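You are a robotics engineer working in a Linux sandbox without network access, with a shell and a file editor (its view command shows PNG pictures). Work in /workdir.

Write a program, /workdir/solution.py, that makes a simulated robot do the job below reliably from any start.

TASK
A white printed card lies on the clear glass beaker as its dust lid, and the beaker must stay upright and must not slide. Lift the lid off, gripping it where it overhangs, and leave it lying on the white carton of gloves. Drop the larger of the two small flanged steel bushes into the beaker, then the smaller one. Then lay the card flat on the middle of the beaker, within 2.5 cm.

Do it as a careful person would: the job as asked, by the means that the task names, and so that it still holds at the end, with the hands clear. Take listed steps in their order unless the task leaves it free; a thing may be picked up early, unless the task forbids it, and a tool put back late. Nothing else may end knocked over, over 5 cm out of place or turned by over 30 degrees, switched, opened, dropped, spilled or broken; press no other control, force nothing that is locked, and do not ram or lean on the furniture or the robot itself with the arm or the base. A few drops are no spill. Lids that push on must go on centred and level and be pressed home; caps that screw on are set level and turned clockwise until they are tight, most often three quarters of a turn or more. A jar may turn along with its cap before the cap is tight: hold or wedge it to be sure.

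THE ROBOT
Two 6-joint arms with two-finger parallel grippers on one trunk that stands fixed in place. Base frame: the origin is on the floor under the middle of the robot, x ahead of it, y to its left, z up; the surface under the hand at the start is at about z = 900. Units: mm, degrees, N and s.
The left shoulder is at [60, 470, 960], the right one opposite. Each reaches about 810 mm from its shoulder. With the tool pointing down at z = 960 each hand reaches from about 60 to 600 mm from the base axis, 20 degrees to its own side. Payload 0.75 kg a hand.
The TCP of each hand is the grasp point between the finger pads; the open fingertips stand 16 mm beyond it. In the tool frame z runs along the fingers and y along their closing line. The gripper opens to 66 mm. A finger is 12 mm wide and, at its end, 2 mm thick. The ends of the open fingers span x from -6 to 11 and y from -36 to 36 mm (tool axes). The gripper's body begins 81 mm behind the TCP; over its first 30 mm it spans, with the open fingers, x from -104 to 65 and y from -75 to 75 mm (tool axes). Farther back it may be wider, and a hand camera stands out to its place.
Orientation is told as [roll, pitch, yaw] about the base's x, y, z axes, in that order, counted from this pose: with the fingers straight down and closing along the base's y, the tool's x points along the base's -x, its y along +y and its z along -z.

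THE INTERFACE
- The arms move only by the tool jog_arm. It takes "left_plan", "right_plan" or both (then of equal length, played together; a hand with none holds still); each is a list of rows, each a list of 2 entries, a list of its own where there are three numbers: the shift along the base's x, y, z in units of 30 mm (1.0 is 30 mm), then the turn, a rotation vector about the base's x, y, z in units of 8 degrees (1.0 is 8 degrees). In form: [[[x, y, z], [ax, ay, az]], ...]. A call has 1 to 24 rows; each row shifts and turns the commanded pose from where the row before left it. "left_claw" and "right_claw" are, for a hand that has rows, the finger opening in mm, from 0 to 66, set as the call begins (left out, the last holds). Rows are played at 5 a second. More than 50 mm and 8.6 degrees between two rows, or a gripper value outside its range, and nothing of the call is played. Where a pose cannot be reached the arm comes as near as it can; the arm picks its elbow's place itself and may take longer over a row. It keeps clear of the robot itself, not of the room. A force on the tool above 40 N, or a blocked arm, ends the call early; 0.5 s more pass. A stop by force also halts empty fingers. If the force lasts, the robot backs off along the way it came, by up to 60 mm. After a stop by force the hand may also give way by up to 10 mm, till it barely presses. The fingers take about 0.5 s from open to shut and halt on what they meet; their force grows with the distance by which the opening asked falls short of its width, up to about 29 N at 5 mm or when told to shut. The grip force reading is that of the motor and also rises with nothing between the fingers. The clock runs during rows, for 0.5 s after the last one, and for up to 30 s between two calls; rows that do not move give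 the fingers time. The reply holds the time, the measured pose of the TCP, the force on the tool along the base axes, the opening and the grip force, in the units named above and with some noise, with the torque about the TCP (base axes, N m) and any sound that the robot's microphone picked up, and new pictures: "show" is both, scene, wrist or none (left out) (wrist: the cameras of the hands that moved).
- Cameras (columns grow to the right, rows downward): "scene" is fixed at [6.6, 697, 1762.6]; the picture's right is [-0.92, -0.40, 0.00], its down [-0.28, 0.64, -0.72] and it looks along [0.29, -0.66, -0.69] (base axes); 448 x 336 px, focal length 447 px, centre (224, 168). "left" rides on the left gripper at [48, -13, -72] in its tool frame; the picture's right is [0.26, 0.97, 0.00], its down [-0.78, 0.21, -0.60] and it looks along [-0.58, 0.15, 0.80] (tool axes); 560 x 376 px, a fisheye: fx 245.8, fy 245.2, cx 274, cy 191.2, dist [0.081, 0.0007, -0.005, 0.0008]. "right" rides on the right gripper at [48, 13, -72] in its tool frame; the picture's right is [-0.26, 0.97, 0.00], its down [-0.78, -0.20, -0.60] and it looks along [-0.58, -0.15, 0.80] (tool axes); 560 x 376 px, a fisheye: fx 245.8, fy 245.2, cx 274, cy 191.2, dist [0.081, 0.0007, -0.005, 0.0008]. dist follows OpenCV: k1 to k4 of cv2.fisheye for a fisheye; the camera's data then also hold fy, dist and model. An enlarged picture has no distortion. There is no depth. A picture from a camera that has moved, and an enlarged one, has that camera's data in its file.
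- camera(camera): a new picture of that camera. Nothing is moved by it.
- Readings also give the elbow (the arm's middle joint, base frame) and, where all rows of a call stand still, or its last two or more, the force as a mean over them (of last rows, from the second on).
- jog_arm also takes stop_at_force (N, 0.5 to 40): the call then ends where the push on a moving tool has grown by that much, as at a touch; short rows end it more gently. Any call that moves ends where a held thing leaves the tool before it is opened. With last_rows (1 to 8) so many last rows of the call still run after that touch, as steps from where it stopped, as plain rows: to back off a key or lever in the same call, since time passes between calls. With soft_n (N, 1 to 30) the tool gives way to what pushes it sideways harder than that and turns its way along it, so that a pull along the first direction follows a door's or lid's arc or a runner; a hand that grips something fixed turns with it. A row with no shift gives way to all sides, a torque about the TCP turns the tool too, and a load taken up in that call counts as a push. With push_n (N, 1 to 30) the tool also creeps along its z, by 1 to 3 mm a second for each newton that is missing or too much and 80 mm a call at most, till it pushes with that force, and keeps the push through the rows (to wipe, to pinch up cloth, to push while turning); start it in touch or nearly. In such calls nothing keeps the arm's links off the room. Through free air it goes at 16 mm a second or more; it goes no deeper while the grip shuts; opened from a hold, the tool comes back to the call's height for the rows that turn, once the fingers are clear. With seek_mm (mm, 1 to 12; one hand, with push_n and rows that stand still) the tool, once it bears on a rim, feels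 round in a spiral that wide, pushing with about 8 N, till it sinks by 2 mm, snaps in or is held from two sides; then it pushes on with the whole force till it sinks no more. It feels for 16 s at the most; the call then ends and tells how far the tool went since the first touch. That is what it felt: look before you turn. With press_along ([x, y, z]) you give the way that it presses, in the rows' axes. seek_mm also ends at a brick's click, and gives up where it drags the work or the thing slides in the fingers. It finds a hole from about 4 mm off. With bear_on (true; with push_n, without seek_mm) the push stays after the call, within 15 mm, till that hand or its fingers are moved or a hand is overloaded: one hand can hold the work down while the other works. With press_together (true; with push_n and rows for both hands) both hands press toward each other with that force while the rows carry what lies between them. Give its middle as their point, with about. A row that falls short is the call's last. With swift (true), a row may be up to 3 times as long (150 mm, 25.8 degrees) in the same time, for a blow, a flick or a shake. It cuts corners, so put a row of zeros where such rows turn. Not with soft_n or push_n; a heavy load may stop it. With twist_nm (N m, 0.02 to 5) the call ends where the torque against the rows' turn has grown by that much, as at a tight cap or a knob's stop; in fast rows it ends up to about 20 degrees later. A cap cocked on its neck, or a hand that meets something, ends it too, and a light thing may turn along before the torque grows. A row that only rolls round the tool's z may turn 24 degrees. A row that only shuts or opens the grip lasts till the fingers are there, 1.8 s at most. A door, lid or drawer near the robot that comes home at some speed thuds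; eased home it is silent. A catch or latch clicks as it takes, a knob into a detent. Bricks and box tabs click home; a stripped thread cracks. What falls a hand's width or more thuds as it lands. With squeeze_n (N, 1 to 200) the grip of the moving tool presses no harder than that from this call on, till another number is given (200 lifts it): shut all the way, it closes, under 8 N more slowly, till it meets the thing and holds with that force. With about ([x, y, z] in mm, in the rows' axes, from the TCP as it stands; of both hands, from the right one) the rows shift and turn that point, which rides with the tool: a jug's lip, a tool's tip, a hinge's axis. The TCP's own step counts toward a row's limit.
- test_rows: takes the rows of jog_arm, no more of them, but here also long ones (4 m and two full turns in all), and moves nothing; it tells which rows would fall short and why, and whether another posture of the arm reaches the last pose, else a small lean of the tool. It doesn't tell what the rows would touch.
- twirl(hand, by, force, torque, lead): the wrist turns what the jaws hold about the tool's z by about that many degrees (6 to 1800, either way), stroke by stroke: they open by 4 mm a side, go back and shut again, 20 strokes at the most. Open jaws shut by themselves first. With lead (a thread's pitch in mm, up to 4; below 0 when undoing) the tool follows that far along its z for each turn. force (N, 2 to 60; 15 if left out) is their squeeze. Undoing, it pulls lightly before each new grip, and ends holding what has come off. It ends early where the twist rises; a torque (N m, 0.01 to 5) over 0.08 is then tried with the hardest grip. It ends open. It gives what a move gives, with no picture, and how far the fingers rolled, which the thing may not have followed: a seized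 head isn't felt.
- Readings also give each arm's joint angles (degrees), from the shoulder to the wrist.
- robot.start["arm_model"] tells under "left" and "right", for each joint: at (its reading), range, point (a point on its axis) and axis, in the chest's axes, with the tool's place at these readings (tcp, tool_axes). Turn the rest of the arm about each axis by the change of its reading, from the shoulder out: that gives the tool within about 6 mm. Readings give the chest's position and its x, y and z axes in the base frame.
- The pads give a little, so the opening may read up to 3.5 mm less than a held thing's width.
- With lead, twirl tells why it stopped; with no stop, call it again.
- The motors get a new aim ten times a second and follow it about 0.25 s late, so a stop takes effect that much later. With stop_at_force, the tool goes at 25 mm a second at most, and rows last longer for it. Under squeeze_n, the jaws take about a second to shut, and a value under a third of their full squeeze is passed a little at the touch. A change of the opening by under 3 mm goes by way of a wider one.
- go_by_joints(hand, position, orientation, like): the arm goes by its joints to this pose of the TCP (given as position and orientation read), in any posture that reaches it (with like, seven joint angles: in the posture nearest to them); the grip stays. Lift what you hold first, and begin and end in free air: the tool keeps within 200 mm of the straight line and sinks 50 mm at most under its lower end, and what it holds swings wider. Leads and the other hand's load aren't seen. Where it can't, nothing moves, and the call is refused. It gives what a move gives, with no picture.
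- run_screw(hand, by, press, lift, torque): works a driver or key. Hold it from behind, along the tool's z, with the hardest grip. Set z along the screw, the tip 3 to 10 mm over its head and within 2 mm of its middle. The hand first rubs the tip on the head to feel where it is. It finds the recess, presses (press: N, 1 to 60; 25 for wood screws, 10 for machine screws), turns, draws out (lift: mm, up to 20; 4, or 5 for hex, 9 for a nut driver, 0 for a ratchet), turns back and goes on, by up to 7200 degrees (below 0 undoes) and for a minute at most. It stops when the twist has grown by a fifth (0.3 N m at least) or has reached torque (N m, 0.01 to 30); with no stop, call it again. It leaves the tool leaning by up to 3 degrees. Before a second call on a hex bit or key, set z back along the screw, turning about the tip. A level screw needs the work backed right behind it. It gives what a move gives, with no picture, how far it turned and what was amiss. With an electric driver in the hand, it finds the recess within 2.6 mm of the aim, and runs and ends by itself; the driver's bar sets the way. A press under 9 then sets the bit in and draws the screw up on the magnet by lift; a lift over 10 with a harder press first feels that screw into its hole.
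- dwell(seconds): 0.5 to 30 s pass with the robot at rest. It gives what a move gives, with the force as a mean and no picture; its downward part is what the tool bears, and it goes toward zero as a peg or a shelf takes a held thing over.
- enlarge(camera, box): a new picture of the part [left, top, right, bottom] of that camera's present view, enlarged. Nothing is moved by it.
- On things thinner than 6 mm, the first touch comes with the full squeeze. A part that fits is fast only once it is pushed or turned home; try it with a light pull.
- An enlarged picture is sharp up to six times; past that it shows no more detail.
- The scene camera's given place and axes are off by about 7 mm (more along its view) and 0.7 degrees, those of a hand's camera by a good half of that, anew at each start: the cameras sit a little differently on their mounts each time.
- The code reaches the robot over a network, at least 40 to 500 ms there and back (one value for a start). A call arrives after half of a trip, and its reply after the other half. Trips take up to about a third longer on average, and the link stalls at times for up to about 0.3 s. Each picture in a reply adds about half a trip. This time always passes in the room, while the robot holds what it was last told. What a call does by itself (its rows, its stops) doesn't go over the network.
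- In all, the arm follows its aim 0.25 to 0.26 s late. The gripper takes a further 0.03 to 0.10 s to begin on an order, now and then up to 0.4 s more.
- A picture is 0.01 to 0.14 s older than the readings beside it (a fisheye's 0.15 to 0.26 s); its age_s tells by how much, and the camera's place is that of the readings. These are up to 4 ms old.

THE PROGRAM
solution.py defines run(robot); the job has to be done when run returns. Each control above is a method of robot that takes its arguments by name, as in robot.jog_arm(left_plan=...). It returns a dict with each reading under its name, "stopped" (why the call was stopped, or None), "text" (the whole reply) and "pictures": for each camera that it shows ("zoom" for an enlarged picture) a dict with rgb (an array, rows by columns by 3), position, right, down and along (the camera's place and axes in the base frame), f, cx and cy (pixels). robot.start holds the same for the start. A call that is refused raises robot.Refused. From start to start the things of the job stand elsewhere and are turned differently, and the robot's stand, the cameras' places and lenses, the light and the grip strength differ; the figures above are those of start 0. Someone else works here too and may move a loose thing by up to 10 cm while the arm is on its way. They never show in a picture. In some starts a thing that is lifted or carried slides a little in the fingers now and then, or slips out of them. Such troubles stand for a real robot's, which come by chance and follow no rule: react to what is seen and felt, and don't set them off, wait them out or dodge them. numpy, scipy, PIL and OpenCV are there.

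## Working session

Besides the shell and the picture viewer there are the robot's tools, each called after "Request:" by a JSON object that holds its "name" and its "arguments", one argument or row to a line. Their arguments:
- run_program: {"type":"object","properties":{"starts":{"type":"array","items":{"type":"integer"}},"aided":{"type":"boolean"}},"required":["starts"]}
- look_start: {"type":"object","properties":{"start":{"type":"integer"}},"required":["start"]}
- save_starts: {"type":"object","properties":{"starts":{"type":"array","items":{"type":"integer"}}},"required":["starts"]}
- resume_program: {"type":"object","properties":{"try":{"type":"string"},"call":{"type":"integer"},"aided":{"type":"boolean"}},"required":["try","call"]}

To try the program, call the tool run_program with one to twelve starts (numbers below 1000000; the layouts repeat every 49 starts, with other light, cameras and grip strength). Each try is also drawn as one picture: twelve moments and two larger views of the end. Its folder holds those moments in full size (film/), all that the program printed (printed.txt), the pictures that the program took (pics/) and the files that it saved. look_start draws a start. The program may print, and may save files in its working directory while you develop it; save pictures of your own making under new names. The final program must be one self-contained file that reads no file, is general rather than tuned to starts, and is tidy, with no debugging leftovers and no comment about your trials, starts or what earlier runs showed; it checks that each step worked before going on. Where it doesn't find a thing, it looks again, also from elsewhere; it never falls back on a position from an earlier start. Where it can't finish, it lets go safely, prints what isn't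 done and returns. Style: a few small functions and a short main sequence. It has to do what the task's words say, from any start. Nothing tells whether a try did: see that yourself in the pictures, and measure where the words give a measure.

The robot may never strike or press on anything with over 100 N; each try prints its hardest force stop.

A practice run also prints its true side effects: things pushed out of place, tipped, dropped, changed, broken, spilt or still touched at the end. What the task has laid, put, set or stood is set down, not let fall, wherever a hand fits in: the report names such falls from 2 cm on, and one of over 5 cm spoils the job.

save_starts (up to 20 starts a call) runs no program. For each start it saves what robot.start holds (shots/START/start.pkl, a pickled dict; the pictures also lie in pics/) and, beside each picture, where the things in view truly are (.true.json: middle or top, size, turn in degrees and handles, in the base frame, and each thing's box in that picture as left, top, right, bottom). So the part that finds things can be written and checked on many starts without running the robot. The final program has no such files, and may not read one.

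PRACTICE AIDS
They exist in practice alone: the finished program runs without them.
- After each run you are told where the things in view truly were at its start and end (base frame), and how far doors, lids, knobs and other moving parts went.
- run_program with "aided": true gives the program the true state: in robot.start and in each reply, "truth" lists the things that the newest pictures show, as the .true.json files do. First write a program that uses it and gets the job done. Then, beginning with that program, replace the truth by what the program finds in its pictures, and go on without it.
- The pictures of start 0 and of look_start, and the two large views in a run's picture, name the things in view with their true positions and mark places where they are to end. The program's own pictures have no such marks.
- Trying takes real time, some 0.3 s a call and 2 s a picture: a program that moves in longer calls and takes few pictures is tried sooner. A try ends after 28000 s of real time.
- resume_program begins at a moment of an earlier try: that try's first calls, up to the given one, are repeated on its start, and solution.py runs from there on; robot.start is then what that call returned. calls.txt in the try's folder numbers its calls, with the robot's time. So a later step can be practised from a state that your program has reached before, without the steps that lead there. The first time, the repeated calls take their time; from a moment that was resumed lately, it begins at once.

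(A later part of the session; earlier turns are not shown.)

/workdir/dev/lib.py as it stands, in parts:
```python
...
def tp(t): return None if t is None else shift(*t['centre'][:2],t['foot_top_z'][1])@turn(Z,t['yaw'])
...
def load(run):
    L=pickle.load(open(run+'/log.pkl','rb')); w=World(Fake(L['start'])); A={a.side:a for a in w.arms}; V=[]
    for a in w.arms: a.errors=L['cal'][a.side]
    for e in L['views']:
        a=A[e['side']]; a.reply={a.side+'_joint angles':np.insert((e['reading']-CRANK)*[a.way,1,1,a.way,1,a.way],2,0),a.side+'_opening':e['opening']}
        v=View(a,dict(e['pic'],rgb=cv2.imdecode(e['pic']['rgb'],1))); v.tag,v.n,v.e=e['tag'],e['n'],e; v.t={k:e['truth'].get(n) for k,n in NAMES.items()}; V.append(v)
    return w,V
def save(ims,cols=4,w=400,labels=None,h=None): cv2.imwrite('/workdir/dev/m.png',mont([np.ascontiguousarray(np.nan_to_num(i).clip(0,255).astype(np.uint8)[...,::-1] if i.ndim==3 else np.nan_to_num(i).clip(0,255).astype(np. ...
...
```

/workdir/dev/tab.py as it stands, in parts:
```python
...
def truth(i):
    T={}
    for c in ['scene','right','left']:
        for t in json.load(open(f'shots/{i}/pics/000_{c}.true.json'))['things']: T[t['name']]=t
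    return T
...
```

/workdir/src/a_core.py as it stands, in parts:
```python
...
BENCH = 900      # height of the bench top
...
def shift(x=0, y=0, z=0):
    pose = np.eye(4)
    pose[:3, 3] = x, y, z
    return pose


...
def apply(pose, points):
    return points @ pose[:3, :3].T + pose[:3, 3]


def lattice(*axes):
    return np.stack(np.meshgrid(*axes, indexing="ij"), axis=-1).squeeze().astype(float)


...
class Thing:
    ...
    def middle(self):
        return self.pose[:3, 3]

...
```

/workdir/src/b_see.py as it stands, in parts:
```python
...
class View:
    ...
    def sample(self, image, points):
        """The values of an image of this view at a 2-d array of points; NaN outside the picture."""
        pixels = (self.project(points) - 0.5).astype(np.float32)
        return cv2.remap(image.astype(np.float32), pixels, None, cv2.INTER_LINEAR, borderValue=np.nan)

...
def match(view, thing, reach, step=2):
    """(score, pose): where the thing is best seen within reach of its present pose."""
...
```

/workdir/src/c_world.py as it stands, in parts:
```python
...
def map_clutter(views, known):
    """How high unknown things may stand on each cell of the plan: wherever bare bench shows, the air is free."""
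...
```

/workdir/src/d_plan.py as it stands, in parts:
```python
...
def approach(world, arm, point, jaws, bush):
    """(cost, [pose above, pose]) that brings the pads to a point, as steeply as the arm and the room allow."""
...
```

```bash
cd /workdir && cat dev/mont.py dev/tab.py | head -60; ls runs/012_start9; grep -v "miss" runs/012_start9/notes.txt | cut -c1-170 | sed -n '60,150p'
```

```text
import cv2,numpy as np,sys
def mont(ims,cols=3,w=560,h=None,labels=None):
    out=[]
    h=h or max(int(i.shape[0]*w/i.shape[1]) for i in ims)
    for k,i in enumerate(ims):
        s=min(w/i.shape[1],h/i.shape[0]); j=cv2.resize(i,None,fx=s,fy=s,interpolation=cv2.INTER_AREA if s<1 else cv2.INTER_CUBIC)
        if j.ndim==2: j=cv2.cvtColor(j,cv2.COLOR_GRAY2BGR)
        t=np.zeros((h,w,3),np.uint8); t[:j.shape[0],:j.shape[1]]=j[:h,:w]
        if labels: cv2.putText(t,str(labels[k]),(4,16),0,.5,(0,0,0),3); cv2.putText(t,str(labels[k]),(4,16),0,.5,(0,255,255),1)
        out.append(t)
    while len(out)%cols: out.append(out[0]*0)
    return np.vstack([np.hstack(out[k:k+cols]) for k in range(0,len(out),cols)])
if __name__=='__main__':
    cols,w=int(sys.argv[1]),int(sys.argv[2]); fs=sys.argv[3:]
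    cv2.imwrite('/workdir/dev/m.png',mont([cv2.imread(f) for f in fs],cols,w,labels=[f.split('/')[-1] for f in fs]))
import json,pickle,glob,sys,os
import numpy as np
def truth(i):
    T={}
    for c in ['scene','right','left']:
        for t in json.load(open(f'shots/{i}/pics/000_{c}.true.json'))['things']: T[t['name']]=t
    return T
if __name__=='__main__':
  for i in sorted(map(int,os.listdir('shots'))):
    T=truth(i); d=pickle.load(open(f'shots/{i}/start.pkl','rb'))
    print(i,'R',d['right_position'],d['right_orientation'],'L',d['left_position'],'chest',d['chest position'],'cam',d['pictures']['scene']['position'],d['pictures']['scene']['f'], d['arm_model']['right']['point'][1])
    for n in ['batch card','lab beaker','box of nitrile gloves','large flanged bush','small flanged bush','blue board tray','red reject bin']:
        t=T.get(n)
        print('    ',n,None if t is None else (t['centre'],t['size'],t['yaw'],t['tilt'],t['foot_top_z']))
calls.txt
film
film.png
log.pkl
notes.txt
pics
printed.txt
solution.py
 129.9  165     #45 l 24 claw 66 [431.9, 77.3, 1166.5] F [-9.4, 7.3, -4.9] open 66.0 0.0  
 131.1  168     #46 l 2 claw 66 [432.1, 77.6, 1165.5] F [12.8, -7.7, 7.5] open 66.0 0.1  
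 131.1  171 < match (view#47, card<[430.7 -39.3 997. ] 1.5> ERR[-15.3  10.7   0. ]) -> (0.85, <[437.3 -63.1 997. ] -1.5>) cpu 0.0
 131.1  171 < adjust (card<[438.5 -46.1 997. ] 0.5> ERR[-7.5  3.9  0. ]) -> None cpu 0.4
 137.5  179     #48 l 24 claw 66 [417.9, 109.5, 1131.6] F [13.7, -12.6, 8.2] open 66.0 0.0  
 143.0  187     #49 l 24 claw 66 [361.5, 135.9, 1149.3] F [8.0, -12.1, 4.8] open 66.0 0.0  
 148.6  194     #50 l 24 claw 66 [255.6, 132.5, 1134.1] F [5.7, -10.6, 3.3] open 66.0 0.1  
 149.9  196     #51 l 2 claw 66 [255.1, 132.2, 1134.4] F [0.2, -1.4, 2.1] open 66.0 0.0  
 149.9  199 < match (view#52, card<[438.5 -46.1 997. ] 0.5> ERR[-7.5  3.9  0. ]) -> (0.94, <[446.4 -40.  997. ] 0.5>) cpu 0.0
 149.9  199 < adjust (card<[444.7 -51.7 997. ] -0.4> ERR[-1.3 -1.7  0. ]) -> None cpu 0.4
 156.3  206     #53 l 24 claw 66 [357.1, 51.0, 1166.7] F [-9.4, 15.6, -11.1] open 66.0 0.2  
 158.0  208     #54 l 5 claw 66 [356.5, 51.6, 1167.7] F [-5.2, 10.7, -11.3] open 66.0 0.1  
 158.0  211 < match (view#55, card<[444.7 -51.7 997. ] -0.4> ERR[-1.3 -1.7  0. ]) -> (0.98, <[448.7 -49.8 997. ] -0.4>) cpu 0.0
 158.0  211 < adjust (card<[445.2 -52.2 997. ] -0.5> ERR[-0.8 -2.2  0. ]) -> None cpu 0.4
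 164.5  216     #56 l 24 claw 66 [350.4, 51.7, 1151.5] F [7.7, -16.6, 7.8] open 66.0 0.2  
 170.0  221     #57 l 24 claw 66 [333.9, 70.9, 1134.9] F [6.7, -14.4, 4.9] open 66.0 0.1  
 173.4  224     #58 l 13 claw 66 [326.4, 82.2, 1130.0] F [-0.5, 1.8, -2.3] open 66.0 0.0  
 173.4  226 < match (view#59, card<[445.2 -52.2 997. ] -0.5> ERR[-0.8 -2.2  0. ]) -> (0.92, <[443.2 -54.2 997. ] -0.5>) cpu 0.0
 173.4  226 < adjust (card<[445.3 -52.3 997. ] -0.5> ERR[-0.7 -2.3  0. ]) -> None cpu 0.4
 179.9  232     #60 l 24 claw 66 [361.8, 129.7, 1096.3] F [-1.9, -1.5, 6.3] open 66.0 0.0  
 181.6  233     #61 l 5 claw 66 [363.8, 131.4, 1095.7] F [3.5, -3.7, -2.1] open 66.0 0.0  
 181.6  236 < match (view#62, card<[445.3 -52.3 997. ] -0.5> ERR[-0.7 -2.3  0. ]) -> (0.98, <[447.3 -52.3 997. ] -0.5>) cpu 0.0
 181.6  236 < adjust (card<[444.6 -51.7 997. ] -0.4> ERR[-1.4 -1.7  0. ]) -> None cpu 0.4
 188.1  242     #63 l 24 claw 66 [287.5, 5.1, 1099.5] F [-5.5, 15.5, -9.0] open 66.0 0.2  
 191.3  245     #64 l 12 claw 66 [294.6, -11.0, 1146.2] F [1.6, -2.1, 0.8] open 66.0 0.0  
 191.3  247 < match (view#65, card<[444.6 -51.7 997. ] -0.4> ERR[-1.4 -1.7  0. ]) -> (0.98, <[446.7 -49.7 997. ] -0.4>) cpu 0.0
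 191.3  247 < adjust (card<[444.6 -51.6 997. ] -0.5> ERR[-1.4 -1.6  0. ]) -> None cpu 0.5
 197.8  252     #66 l 24 claw 66 [309.8, 70.4, 1123.8] F [2.5, 0.5, -2.2] open 66.0 0.1  
 197.8  255 < match (view#67, card<[444.6 -51.6 997. ] -0.5> ERR[-1.4 -1.6  0. ]) -> (0.97, <[444.6 -51.6 997. ] -0.5>) cpu 0.0
 197.8  255 < adjust (card<[444.6 -51.7 997. ] -0.4> ERR[-1.4 -1.7  0. ]) -> None cpu 0.5
 204.3  260     #68 l 24 claw None [346.9, 466.2, 1233.4] F [1.1, -1.5, -8.1] open 66.0 0.0  
 205.4  262     #69 l 1 claw None [347.0, 467.7, 1233.3] F [-1.0, -0.4, -2.0] open 66.0 0.1  
 205.4  262 < calibrate (card<[444.6 -51.7 997. ] -0.4> ERR[-1.4 -1.7  0. ]) -> None cpu 5.5
 205.4  262 < match (view#3, carton<[430.   0. 966.] 0.0> ERR[119. 259.   0.]) -> (0.54, <[ 373. -261.  966.] 0.0>) cpu 0.1
 205.4  262 < match (view#5, carton<[430.   0. 966.] 0.0> ERR[119. 259.   0.]) -> (0.59, <[532. -27. 966.] 3.0>) cpu 0.1
 205.4  262 < match (view#7, carton<[430.   0. 966.] 0.0> ERR[119. 259.   0.]) -> (0.56, <[490. 183. 966.] 81.0>) cpu 0.1
 205.4  262 < match (view#9, carton<[430.   0. 966.] 0.0> ERR[119. 259.   0.]) -> (0.76, <[ 307. -258.  966.] -3.0>) cpu 0.1
 205.4  262 < match (view#12, carton<[430.   0. 966.] 0.0> ERR[119. 259.   0.]) -> (0.52, <[472. 390. 966.] -84.0>) cpu 0.1
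 205.4  262 < match (view#14, carton<[430.   0. 966.] 0.0> ERR[119. 259.   0.]) -> (0.55, <[529. -72. 966.] -90.0>) cpu 0.1
 205.4  263 < match (view#16, carton<[430.   0. 966.] 0.0> ERR[119. 259.   0.]) -> (0.55, <[430. -60. 966.] -3.0>) cpu 0.1
 205.4  263 < match (view#18, carton<[430.   0. 966.] 0.0> ERR[119. 259.   0.]) -> (0.62, <[ 304. -255.  966.] -3.0>) cpu 0.1
 205.4  263 > locate (., carton<[ 307. -258.  966.] -3.0> ERR[-4.  1.  0.])
 212.0  267     #70 r 24 claw 66 [308.0, -281.8, 1238.2] F [-9.1, -8.0, -18.0] open 66.0 0.2  
 213.4  268     #71 r 3 claw 66 [308.3, -281.8, 1238.5] F [7.8, 3.9, 11.6] open 66.0 0.1  
 213.4  271 < match (view#72, carton<[ 307. -258.  966.] -3.0> ERR[-4.  1.  0.]) -> (0.98, <[ 309.  -258.1  966. ] -3.0>) cpu 0.1
 213.4  271 seen carton<[ 308.2 -258.4  966. ] -2.2> ERR[-2.8  0.6  0. ] rel [-1.4  2.3]
 213.4  271 < locate (carton<[ 308.2 -258.4  966. ] -2.2> ERR[-2.8  0.6  0. ]) -> None cpu 0.3
 213.4  272 > locate (., card<[444.6 -51.7 997. ] -0.4> ERR[-1.4 -1.7  0. ])
 218.1  276     #73 r 15 claw 66 [403.3, -107.9, 1209.8] F [1.6, 0.3, -0.6] open 66.0 0.1  
 218.1  278 < match (view#74, card<[444.6 -51.7 997. ] -0.4> ERR[-1.4 -1.7  0. ]) -> (0.96, <[444.6 -51.7 997. ] -0.4>) cpu 0.1
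 218.1  278 seen card<[444.6 -51.8 997. ] -0.3> ERR[-1.4 -1.8  0. ] rel [-0.1 -0.1]
 218.1  278 < locate (card<[444.6 -51.8 997. ] -0.3> ERR[-1.4 -1.8  0. ]) -> None cpu 0.3
 218.1  278 > move_card (., beaker<[444.6 -51.7 995. ] -0.4> ERR[-1.4  0.3  0. ], carton<[ 308.2 -258.4  966. ] -2.2> ERR[-2.8  0.6  0. ])
 218.1  278 > plan_card (., beaker<[444.6 -51.7 995. ] -0.4> ERR[-1.4  0.3  0. ], carton<[ 308.2 -258.4  966. ] -2.2> ERR[-2.8  0.6  0. ])
 218.1  281 < plan_card (beaker<[444.6 -51.7 995. ] -0.4> ERR[-1.4  0.3  0. ], carton<[ 308.2 -258.4  966. ] -2.2> ERR[-2.8  0.6  0. ]) -> (right, (<[ 333.4  -47.7 1098.6
 226.5  288     #75 r 24 claw 30 [382.9, -94.4, 1103.4] F [2.3, 3.4, 7.0] open 29.9 0.2  
 231.0  291     #76 r 19 claw 30 [318.5, -31.8, 1109.6] F [-1.2, 3.0, -1.9] open 29.9 0.1  
 234.8  296     #78 r 13 claw None [318.7, -26.6, 1008.8] F [2.1, 5.4, -0.5] open 29.9 0.1  
 238.1  300     #80 r 11 claw None [369.2, -27.0, 1010.0] F [-1.6, -7.0, -2.6] open 29.9 0.0  
 240.5  302     #81 r 8 claw None [368.8, -27.7, 1021.1] F [-0.9, -1.4, -2.3] open 29.9 0.1  
 241.8  304     #82 r 2 claw 0 [368.8, -27.8, 1021.1] F [-0.6, -2.7, 0.4] open 1.3 27.4  
 241.8  304         T batch card [447.0, -50.0, 1003.0] 180.0 7
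 245.2  308     #83 r 13 claw None [368.8, -29.7, 1113.8] F [-2.3, -2.5, -2.7] open 1.3 27.1  
 245.2  308         T batch card [447.0, -48.0, 1094.0] -180.0 6
 250.8  316     #84 r 24 claw None [390.8, -308.8, 1241.1] F [0.8, 1.3, -7.6] open 1.3 27.0  
 250.8  316         T batch card [432.0, -318.0, 1183.0] 169.0 101
 256.3  322     #85 r 24 claw None [350.3, -333.7, 1169.1] F [1.4, 2.2, 6.7] open 1.3 26.8  
 256.3  322         T batch card [350.0, -295.0, 1124.0] -88.0 77
 260.2  327     #86 r 16 claw None [323.3, -345.8, 1075.9] F [-2.3, -0.7, -1.3] open 1.3 27.8  
 260.2  327         T batch card [320.0, -289.0, 1073.0] -77.0 15
 264.2  333     #88 r 14 claw None [320.7, -344.8, 1003.4] F [1.5, -0.3, -1.9] open 1.3 27.0  
 264.2  333         T batch card [320.0, -287.0, 1000.0] -77.0 15
 266.4  336     #89 r 7 claw None [320.2, -343.9, 991.3] F [-3.1, 1.2, -2.8] open 1.3 27.7  
 266.4  336         T batch card [320.0, -286.0, 988.0] -77.0 15
 267.7  337     #90 r 2 claw 30 [320.4, -343.9, 991.5] F [-5.8, 1.6, -2.9] open 30.4 0.1  
 267.7  337         T batch card [321.0, -288.0, 977.0] -77.0 11
 270.9  340     #91 r 12 claw None [318.8, -345.1, 960.9] F [-2.9, 0.6, -1.0] open 30.4 0.3  
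 270.9  340         T batch card [320.0, -288.0, 967.0] -77.0 0
 273.8  342     #92 r 11 claw None [332.8, -393.1, 960.6] F [2.4, 0.0, -1.0] open 30.4 0.1  
 277.0  344     #93 r 12 claw None [334.3, -390.8, 1073.4] F [-3.9, 1.0, -4.1] open 30.4 0.1  
 277.0  344 LAID rel [-2.7 -0.2  0. ]
 277.0  344 < move_card (beaker<[444.6 -51.7 995. ] -0.4> ERR[-1.4  0.3  0. ], carton<[ 308.2 -258.4  966. ] -2.2> ERR[-2.8  0.6  0. ]) -> None cpu 2.5
 277.0  344 > locate (., card<[ 321.4 -289.5  968. ] 102.8> ERR[ 1.4 -1.5  0. ])
 282.5  348     #94 r 23 claw 66 [317.8, -315.3, 1191.9] F [-2.3, -2.7, -6.2] open 66.0 0.1  
 282.5  349 < match (view#95, card<[ 321.4 -289.5  968. ] 102.8> ERR[ 1.4 -1.5  0. ]) -> (0.74, <[ 317.5 -290.4  968. ] 102.8>) cpu 0.0
 282.5  349 seen card<[ 317.4 -288.4  968. ] 103.4> ERR[-2.6 -0.4  0. ] rel [-1.2  1.3]
 282.5  349 < locate (card<[ 317.4 -288.4  968. ] 103.4> ERR[-2.6 -0.4  0. ]) -> None cpu 0.2
 282.5  349 > locate (., beaker<[444.6 -51.7 995. ] -0.4> ERR[-1.4  0.3  0. ])
 287.2  352     #96 r 17 claw 66 [411.2, -102.7, 1173.9] F [3.5, 2.6, 1.2] open 66.0 0.1  
 287.2  353 < match (view#97, beaker<[444.6 -51.7 995. ] -0.4> ERR[-1.4  0.3  0. ]) -> (0.75, <[443.6 -51.7 995. ] -0.4>) cpu 0.0
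 287.2  353 seen beaker<[443.6 -51.7 995. ] -0.4> ERR[-2.4  0.3  0. ] rel [-1.  0.]
```

```bash
cd /workdir && cat > dev/v1.py <<'E'
from lib import *
w,V=load(sys.argv[1])
ims=[v.rgb for v in V if v.tag.startswith('survey')]
save(ims,4,480)
print([(v.n,v.tag,v.arm.side[0]) for v in V])
E
cd dev && python v1.py ../runs/012_start14
```

```text
[(0, '', 'r'), (0, '', 'l'), (3, 'survey:', 'r'), (5, 'survey:', 'r'), (7, 'survey:', 'r'), (9, 'survey:', 'r'), (12, 'survey:', 'l'), (14, 'survey:', 'l'), (16, 'survey:', 'l'), (18, 'survey:', 'l'), (21, 'calibrate:card', 'r'), (26, 'calibrate:card', 'r'), (29, 'calibrate:card', 'r'), (33, 'calibrate:card', 'r'), (37, 'calibrate:card', 'r'), (40, 'calibrate:card', 'r'), (43, 'calibrate:card', 'r'), (46, 'calibrate:card', 'r'), (49, 'calibrate:card', 'r'), (52, 'calibrate:card', 'r'), (55, 'calibrate:card', 'r'), (58, 'calibrate:card', 'r'), (60, 'calibrate:card', 'r'), (64, 'calibrate:card', 'r')]
```

View /workdir/dev/m.png

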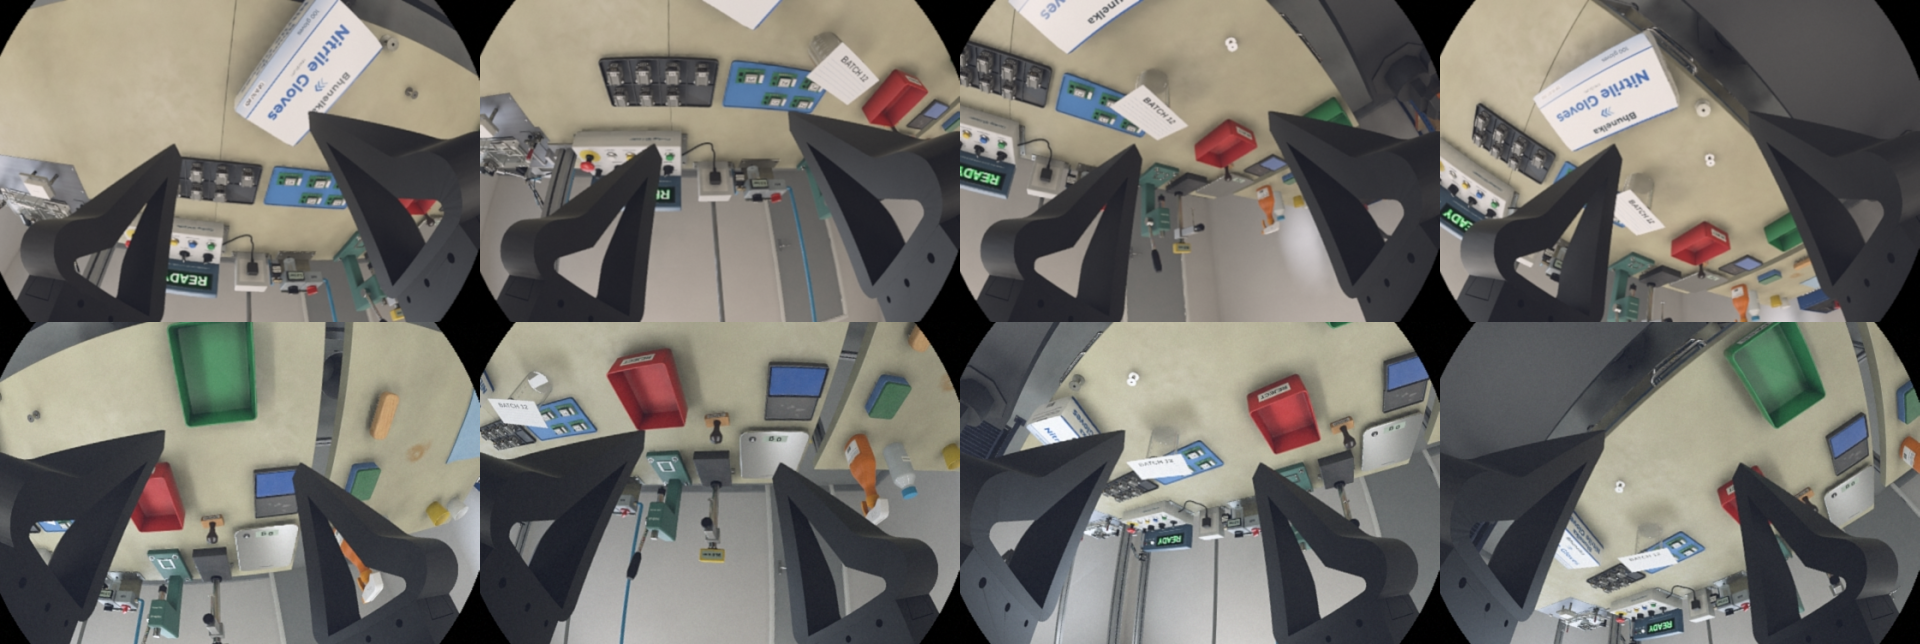

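```bash
cd /workdir/dev && cat > v2.py <<'E'
from lib import *
import collections
c=collections.Counter()
os.chdir('/workdir')
for i in range(37):
    for n,t in truth(i).items():
        if 'size' in t and t['centre'][0]<700 and abs(t['centre'][1])<600: c[(n,tuple(t['size']))]+=1
print(sorted(c.items(),key=lambda x:-x[1]))
ims=[];lab=[]
for run in sorted(glob.glob('/workdir/runs/01[12]_*')):
    w,V=load(run)
    for v in V:
        for b in w.bushes:
            if v.tag=='locate:'+b.name:
                b.pose=tp(v.t[b.name]); s,p=match(v,b,20)
                o=[x for x in w.bushes if x is not b][0]; s2,_=match(v,replace(o,pose=b.pose),20)
                g=apply(p,lattice(np.arange(-30,30,.3),np.arange(-30,30,.3),0))
                ims.append(v.sample(v.rgb,g)); lab.append('%s%s %.2f %.2f'%(run.split('start')[1],b.name[0],s,s2))
save(ims,9,200,lab)
E
python v2.py
```

```text
[(('batch card', (127.0, 76.0, 2.0)), 37), (('box of nitrile gloves', (215.0, 122.0, 66.0)), 37), (('large flanged bush', (27.0, 26.0, 22.0)), 37), (('lab beaker', (75.0, 71.0, 95.0)), 37), (('small flanged bush', (19.0, 18.0, 20.0)), 37), (('green pass bin', (110.0, 150.0, 55.0)), 36), (('green circuit board', (56.0, 38.0, 11.0)), 26), (('ink pad', (110.0, 144.0, 16.0)), 22), (('small silver module', (32.0, 40.0, 28.0)), 20), (('blue board tray', (236.0, 124.0, 8.0)), 12), (('red reject bin', (110.0, 150.0, 55.0)), 7), (('black module tray', (226.0, 124.0, 12.0)), 4)]
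```

View /workdir/dev/m.png

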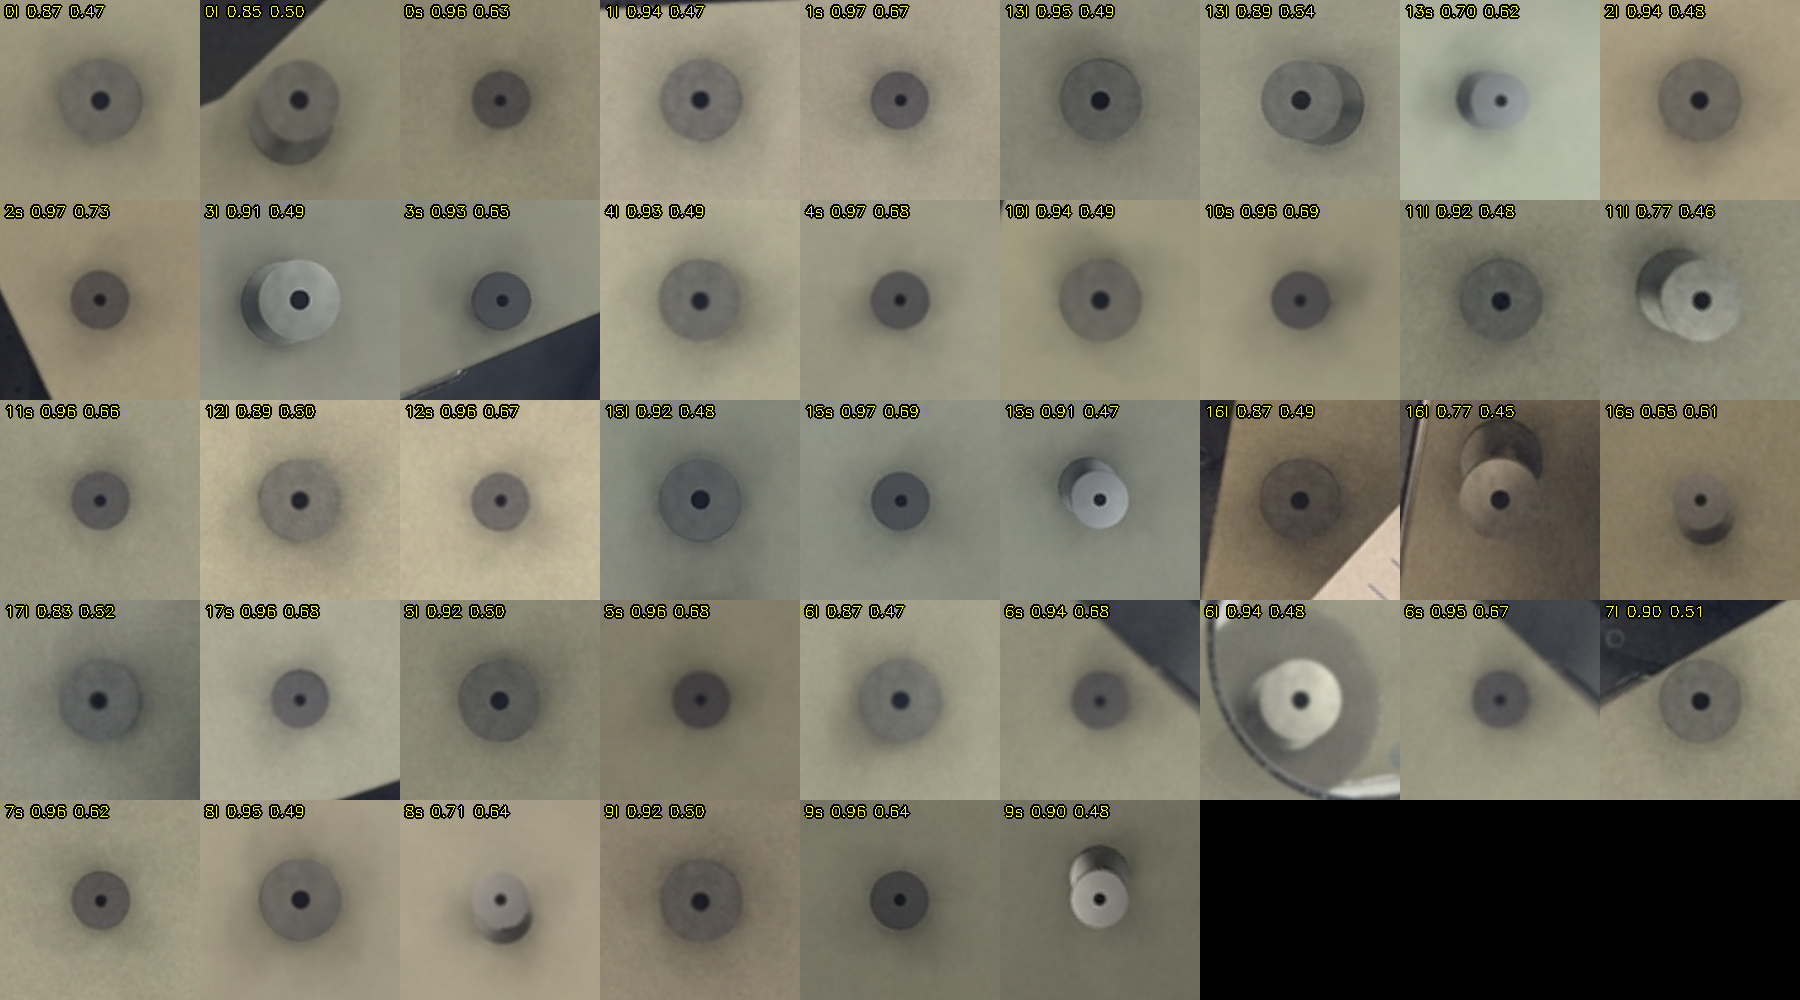

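```bash
cd /workdir/dev && cat > v3.py <<'E'
import lib
from lib import *
P={}
def fitness(view, pose, outlines, reach, step, signed):
    pad = int(norm(outlines[0][0], axis=1).max() / step) + 2
    xs, ys = (step * np.arange(-cells, cells + 1) for cells in np.broadcast_to(reach, 2) // step + pad)
    rgb = np.log(view.sample(cv2.GaussianBlur(view.rgb + 30.0, (0, 0), 0.7), apply(pose, lattice(xs, ys, 0))))
    plan = rgb @ np.array([[.4,0,.6],[-P['k']/2,-P['k']/2,P['k']]]).T
    slope = np.nan_to_num(np.tensordot([1, 1j], np.gradient(ndimage.gaussian_filter(plan, (P['s'],P['s'],0)),axis=(0,1)), 1))
    field=((slope**2).sum(-1)/((abs(slope)**2).sum(-1)+P['e']**2)).astype(np.complex64)
    scores = []
    for points, normals in outlines:
        cells = np.rint(points[:, :2] / step).astype(int) + pad
        scores.append(sum((field[i:i - 2 * pad, j:j - 2 * pad] * complex(x, -y) ** 2).real
                          for (i, j), (x, y, _) in zip(cells, normals)) / len(cells))
    return (xs[pad:-pad], ys[pad:-pad]), np.array(scores)
lib.fitness=fitness
D=[]
for run in sorted(glob.glob('/workdir/runs/01[12]_*')):
    w,V=load(run)
    for v in V:
        for b in w.bushes:
            if v.tag in ('locate:'+b.name,'hover:'+b.name):
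                p=tp(v.t[b.name]); o=[x for x in w.bushes if x is not b][0]
                D.append(('bush',v,replace(b,pose=p),replace(o,pose=p)))
        if v.tag in('locate:beaker','over'):
            p=tp(v.t['beaker']); D.append((v.tag,v,replace(w.beaker,pose=p),replace(w.beaker,pose=shift(-60,0)@p)))
for k,e,s in [(0,.008,1),(2,.008,1),(2,.016,1),(3,.016,1),(3,.025,1),(4,.025,1),(5,.035,1)]:
    P.update(k=k,e=e,s=s); print(k,e,s,end=' ')
    for tag in ('bush','locate:beaker','over'):
        r=np.array([(match(v,a,20)[0],match(v,b,20)[0]) for t,v,a,b in D if t==tag])
        print('|',tag,(np.percentile(r[:,0],[0,5,50])*100).round(),(np.percentile(r[:,1],[50,95,100])*100).round(),end=' ')
    print()
E
python v3.py
```

```text
0 0.008 1 | bush [64. 72. 89.] [49. 68. 73.] | locate:beaker [52. 54. 69.] [11. 15. 17.] | over [39. 46. 58.] [ 9. 13. 15.] 
2 0.008 1 | bush [83. 86. 91.] [50. 69. 73.] | locate:beaker [56. 57. 71.] [11. 15. 19.] | over [45. 49. 62.] [ 9. 13. 16.] 
2 0.016 1 | bush [77. 80. 88.] [47. 51. 53.] | locate:beaker [48. 51. 65.] [ 9. 13. 15.] | over [40. 43. 54.] [ 8. 12. 13.] 
3 0.016 1 | bush [80. 84. 89.] [48. 53. 55.] | locate:beaker [48. 53. 67.] [ 9. 13. 16.] | over [43. 43. 55.] [ 8. 12. 13.] 
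3 0.025 1 | bush [74. 77. 85.] [41. 48. 49.] | locate:beaker [42. 46. 61.] [ 8. 12. 14.] | over [37. 38. 50.] [ 7. 11. 12.] 
4 0.025 1 | bush [76. 81. 87.] [43. 49. 50.] | locate:beaker [42. 48. 62.] [ 9. 13. 14.] | over [37. 40. 50.] [ 7. 11. 12.] 
5 0.035 1 | bush [72. 77. 84.] [38. 48. 49.] | locate:beaker [38. 43. 58.] [ 8. 12. 13.] | over [32. 34. 49.] [ 7. 11. 11.] /workdir/dev/v3.py:7: RuntimeWarning: divide by zero encountered in log
  rgb = np.log(view.sample(cv2.GaussianBlur(view.rgb + 30.0, (0, 0), 0.7), apply(pose, lattice(xs, ys, 0))))
```

```bash
cd /workdir/dev && cat > v4.py <<'E'
from lib import *
ims=[];lab=[]
for run in sorted(glob.glob('/workdir/runs/01[12]_*')):
    w,V=load(run); n=0
    for v in V:
        t=v.t['card']
        if v.tag in('locate:card','hover') and t['foot_top_z'][1]<975:
            n+=1
            if n==1: continue
            w.card.pose=tp(t); s,p=match(v,w.card,20)
            g=apply(p,lattice(np.arange(-90,90,.8),np.arange(-70,70,.8),0))
            ims.append(v.sample(v.rgb,g)); lab.append('%s%s %.2f %.0f'%(run.split('start')[1],v.tag[0],s,norm((p-w.card.pose)[:2,3])))
save(ims[:36],9,175,lab[:36])
E
python v4.py
```

```text
(no output)
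```

View /workdir/dev/m.png

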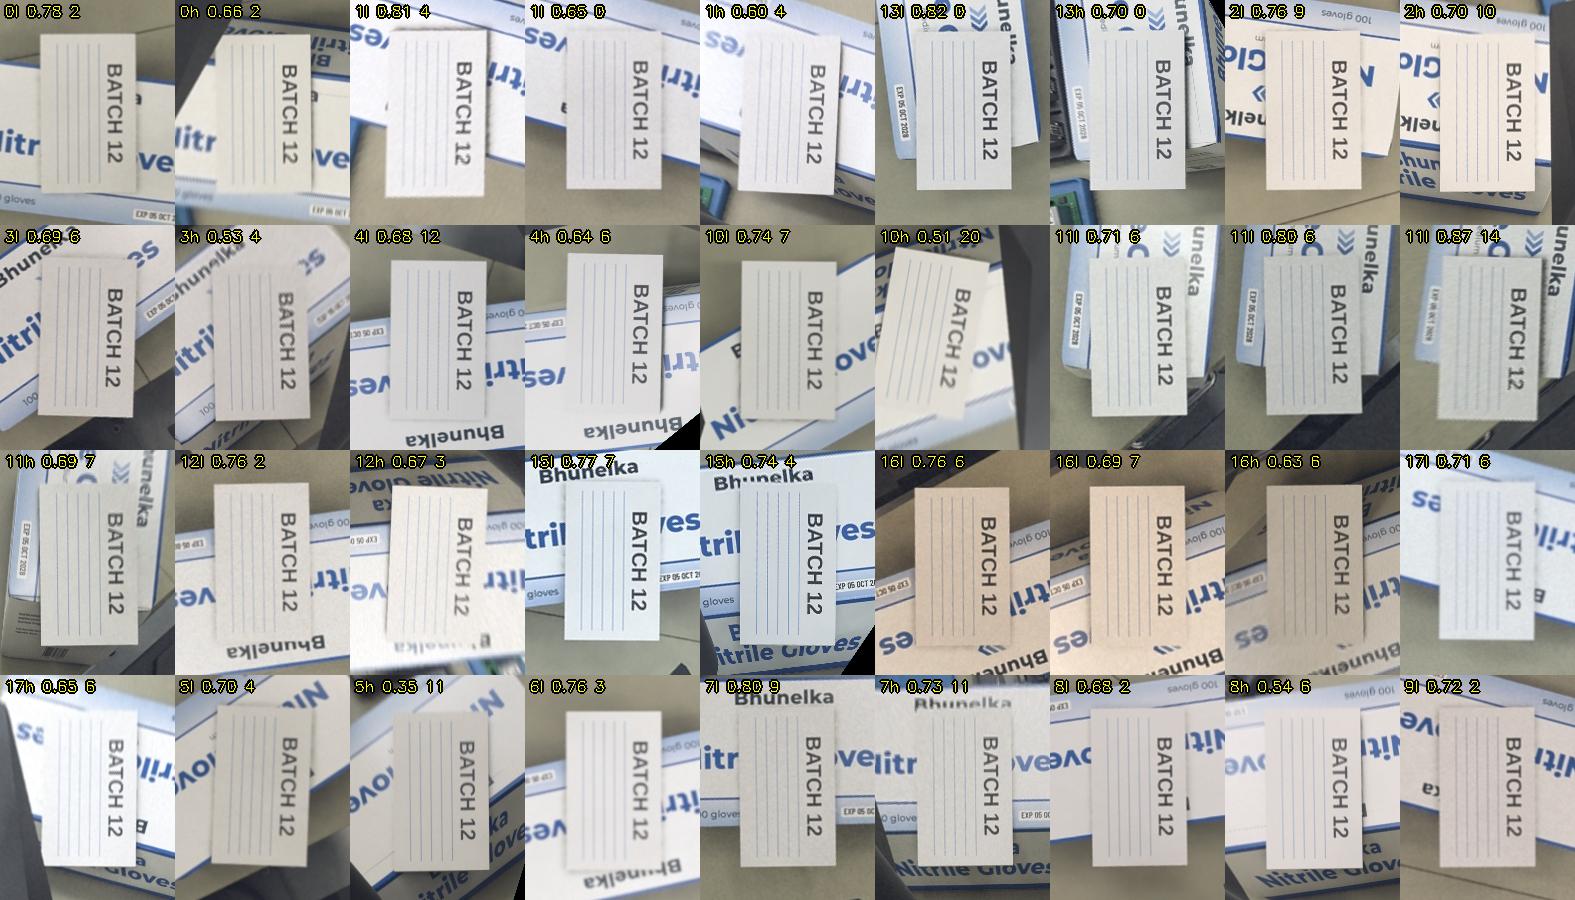

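```bash
cd /workdir/dev && cat > v5.py <<'E'
from lib import *
ims=[];lab=[]
for run in ['011_start3','012_start9','012_start8']:
    w,V=load('/workdir/runs/'+run); n=0
    for v in V:
        if v.tag.startswith(('near','held','over')) or v.tag=='locate:beaker':
            if v.tag=='locate:beaker':
                p=tp(v.t['beaker']); im=v.sample(v.rgb,apply(p,lattice(np.arange(-50,50,.3),np.arange(-60,60,.3),-40)))
            else: im=v.rgb
            ims.append(im); lab.append(run[9:]+v.tag)
save(ims[:28],7,270,lab,h=220)
E
python v5.py
```

```text
(no output)
```

View /workdir/dev/m.png

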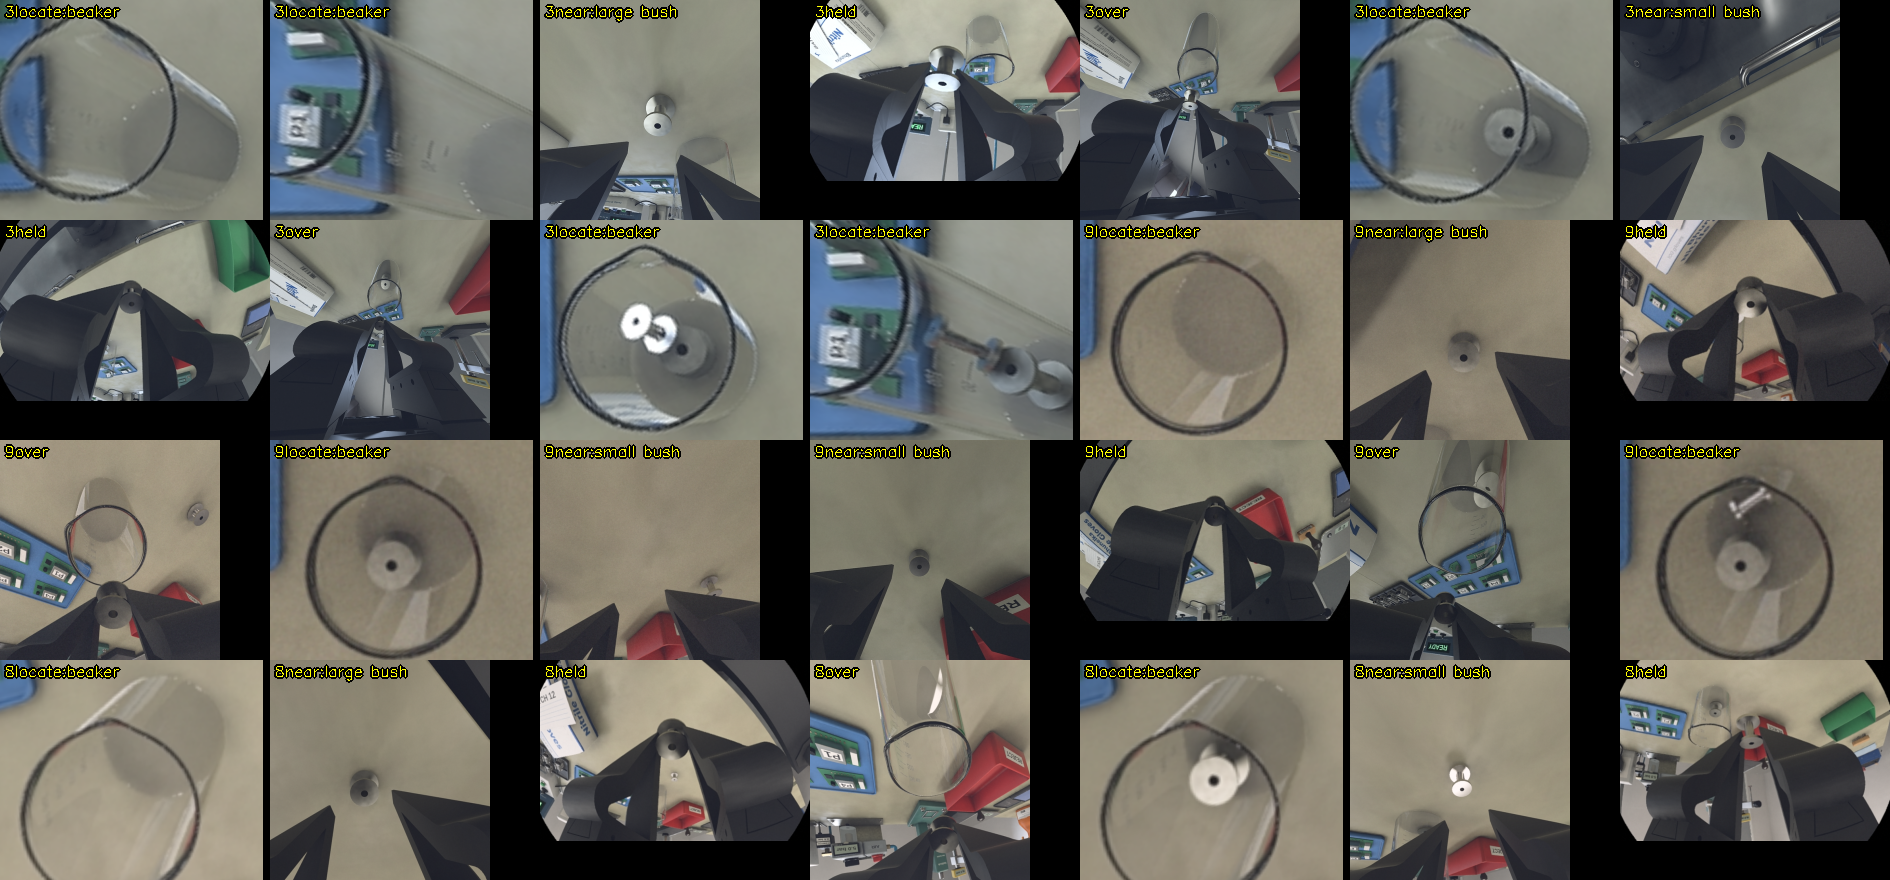

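```bash
cd /workdir && for d in runs/01[12]_*; do echo -n "${d#runs/} "; grep -E "claw (31|24) |heard" $d/notes.txt | sed -E "s/.*claw ([0-9None]+) .*open ([0-9.]+) [0-9.]+/\1/; s/\{'heard': '([a-z, ]+)'\}.*/\1/" | tr '\n' '|'; echo; done; grep -n "heard" runs/012_start9/notes.txt | head -2; sed -n 1,30p runs/012_start9/calls.txt | cut -c1-150 | tail -3
```

```text
011_start0 31 thud|24  ["right joints allow a turn about the tool's z of: [170.0, -170.0]"]|
011_start1 31 thud|24  ["right joints allow a turn about the tool's z of: [170.0, -170.0]"]|
011_start13 31  ["left joints allow a turn about the tool's z of: [170.0, -170.0]"]|24  ["left joints allow a turn about the tool's z of: [170.0, -170.0]"]|
011_start2 31  ["right joints allow a turn about the tool's z of: [170.0, -170.0]"]|24  ["right joints allow a turn about the tool's z of: [170.0, -170.0]"]|
011_start3 31 thud|24  ["left joints allow a turn about the tool's z of: [170.0, -170.0]"]|
011_start4 31  ["left joints allow a turn about the tool's z of: [170.0, -170.0]"]|24  ["left joints allow a turn about the tool's z of: [170.0, -170.0]"]|
012_start10 31  |24  |
012_start11 31  |24  |
012_start12 31 thud|24  |
012_start14 
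012_start15 31  |24  |
012_start16 31  |24  |
012_start17 31  |24  |
012_start5 31  |24  |
012_start6 31  |
012_start7 31  |24  |
012_start8 31  |24  |
012_start9 31 thud|24  |
227: 320.0  386     #113 r 2 claw 31 [441.6, -45.6, 1018.6] F [-0.2, 0.0, -4.1] open 31.2 0.1 {'heard': 'thud'} ['heard: thud']
28 75.3 s jog_arm
29 75.5 s enlarge
30 81.3 s jog_arm
```

```bash
cd /workdir/dev && cat > v6.py <<'E'
from lib import *
w,V=load('/workdir/runs/012_start6'); v=V[-1]
for t in (w.card,w.carton,w.beaker,*w.bushes): t.pose=tp(v.t[t.name]); print(t.name,t.middle)
S=[v for v in V if v.tag.startswith('survey')]
b=w.bushes[1]; w.bushes[0].pose=tp(V[9].t['large bush'])
w.clutter=map_clutter(S,[w.beaker,w.carton,*w.bushes]); w.bushes[0].pose=None
for arm in w.arms:
    print(arm.side,arm.shoulder,arm.links,approach(w,arm,[*b.middle[:2],BENCH+19],36,b)[0],[approach(w,arm,w.beaker.middle+[0,0,o],24,b)[0] for o in (0,15,30)],norm(arm.shoulder-w.beaker.middle))
ims=[w.clutter[::-1,::-1]*4]+[S[k].rgb for k in (4,6,7)]
lab=['']*4
for run in ['011_start3','012_start9','012_start8','012_start5']:
    w,V=load('/workdir/runs/'+run)
    for v in V:
        if v.tag=='carry': ims.append(v.rgb); lab.append(run)
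save(ims,4,480,lab)
E
python v6.py
```

```text
card [ 367. -171.  968.]
carton [ 380. -194.  966.]
beaker [482.  40. 995.]
large bush [479.  38. 926.]
small bush [239. 352. 920.]
right [  60.1 -470.   959.8] [305.9 300.  199.7] inf [inf, np.float64(19.185766205374684), np.float64(19.185320666568394)] 662.8262592867002
left [ 60.1 470.  959.8] [305.8 300.  199.7] inf [inf, np.float64(9.102750802657775), np.float64(9.099812679676305)] 603.4390192886104
```

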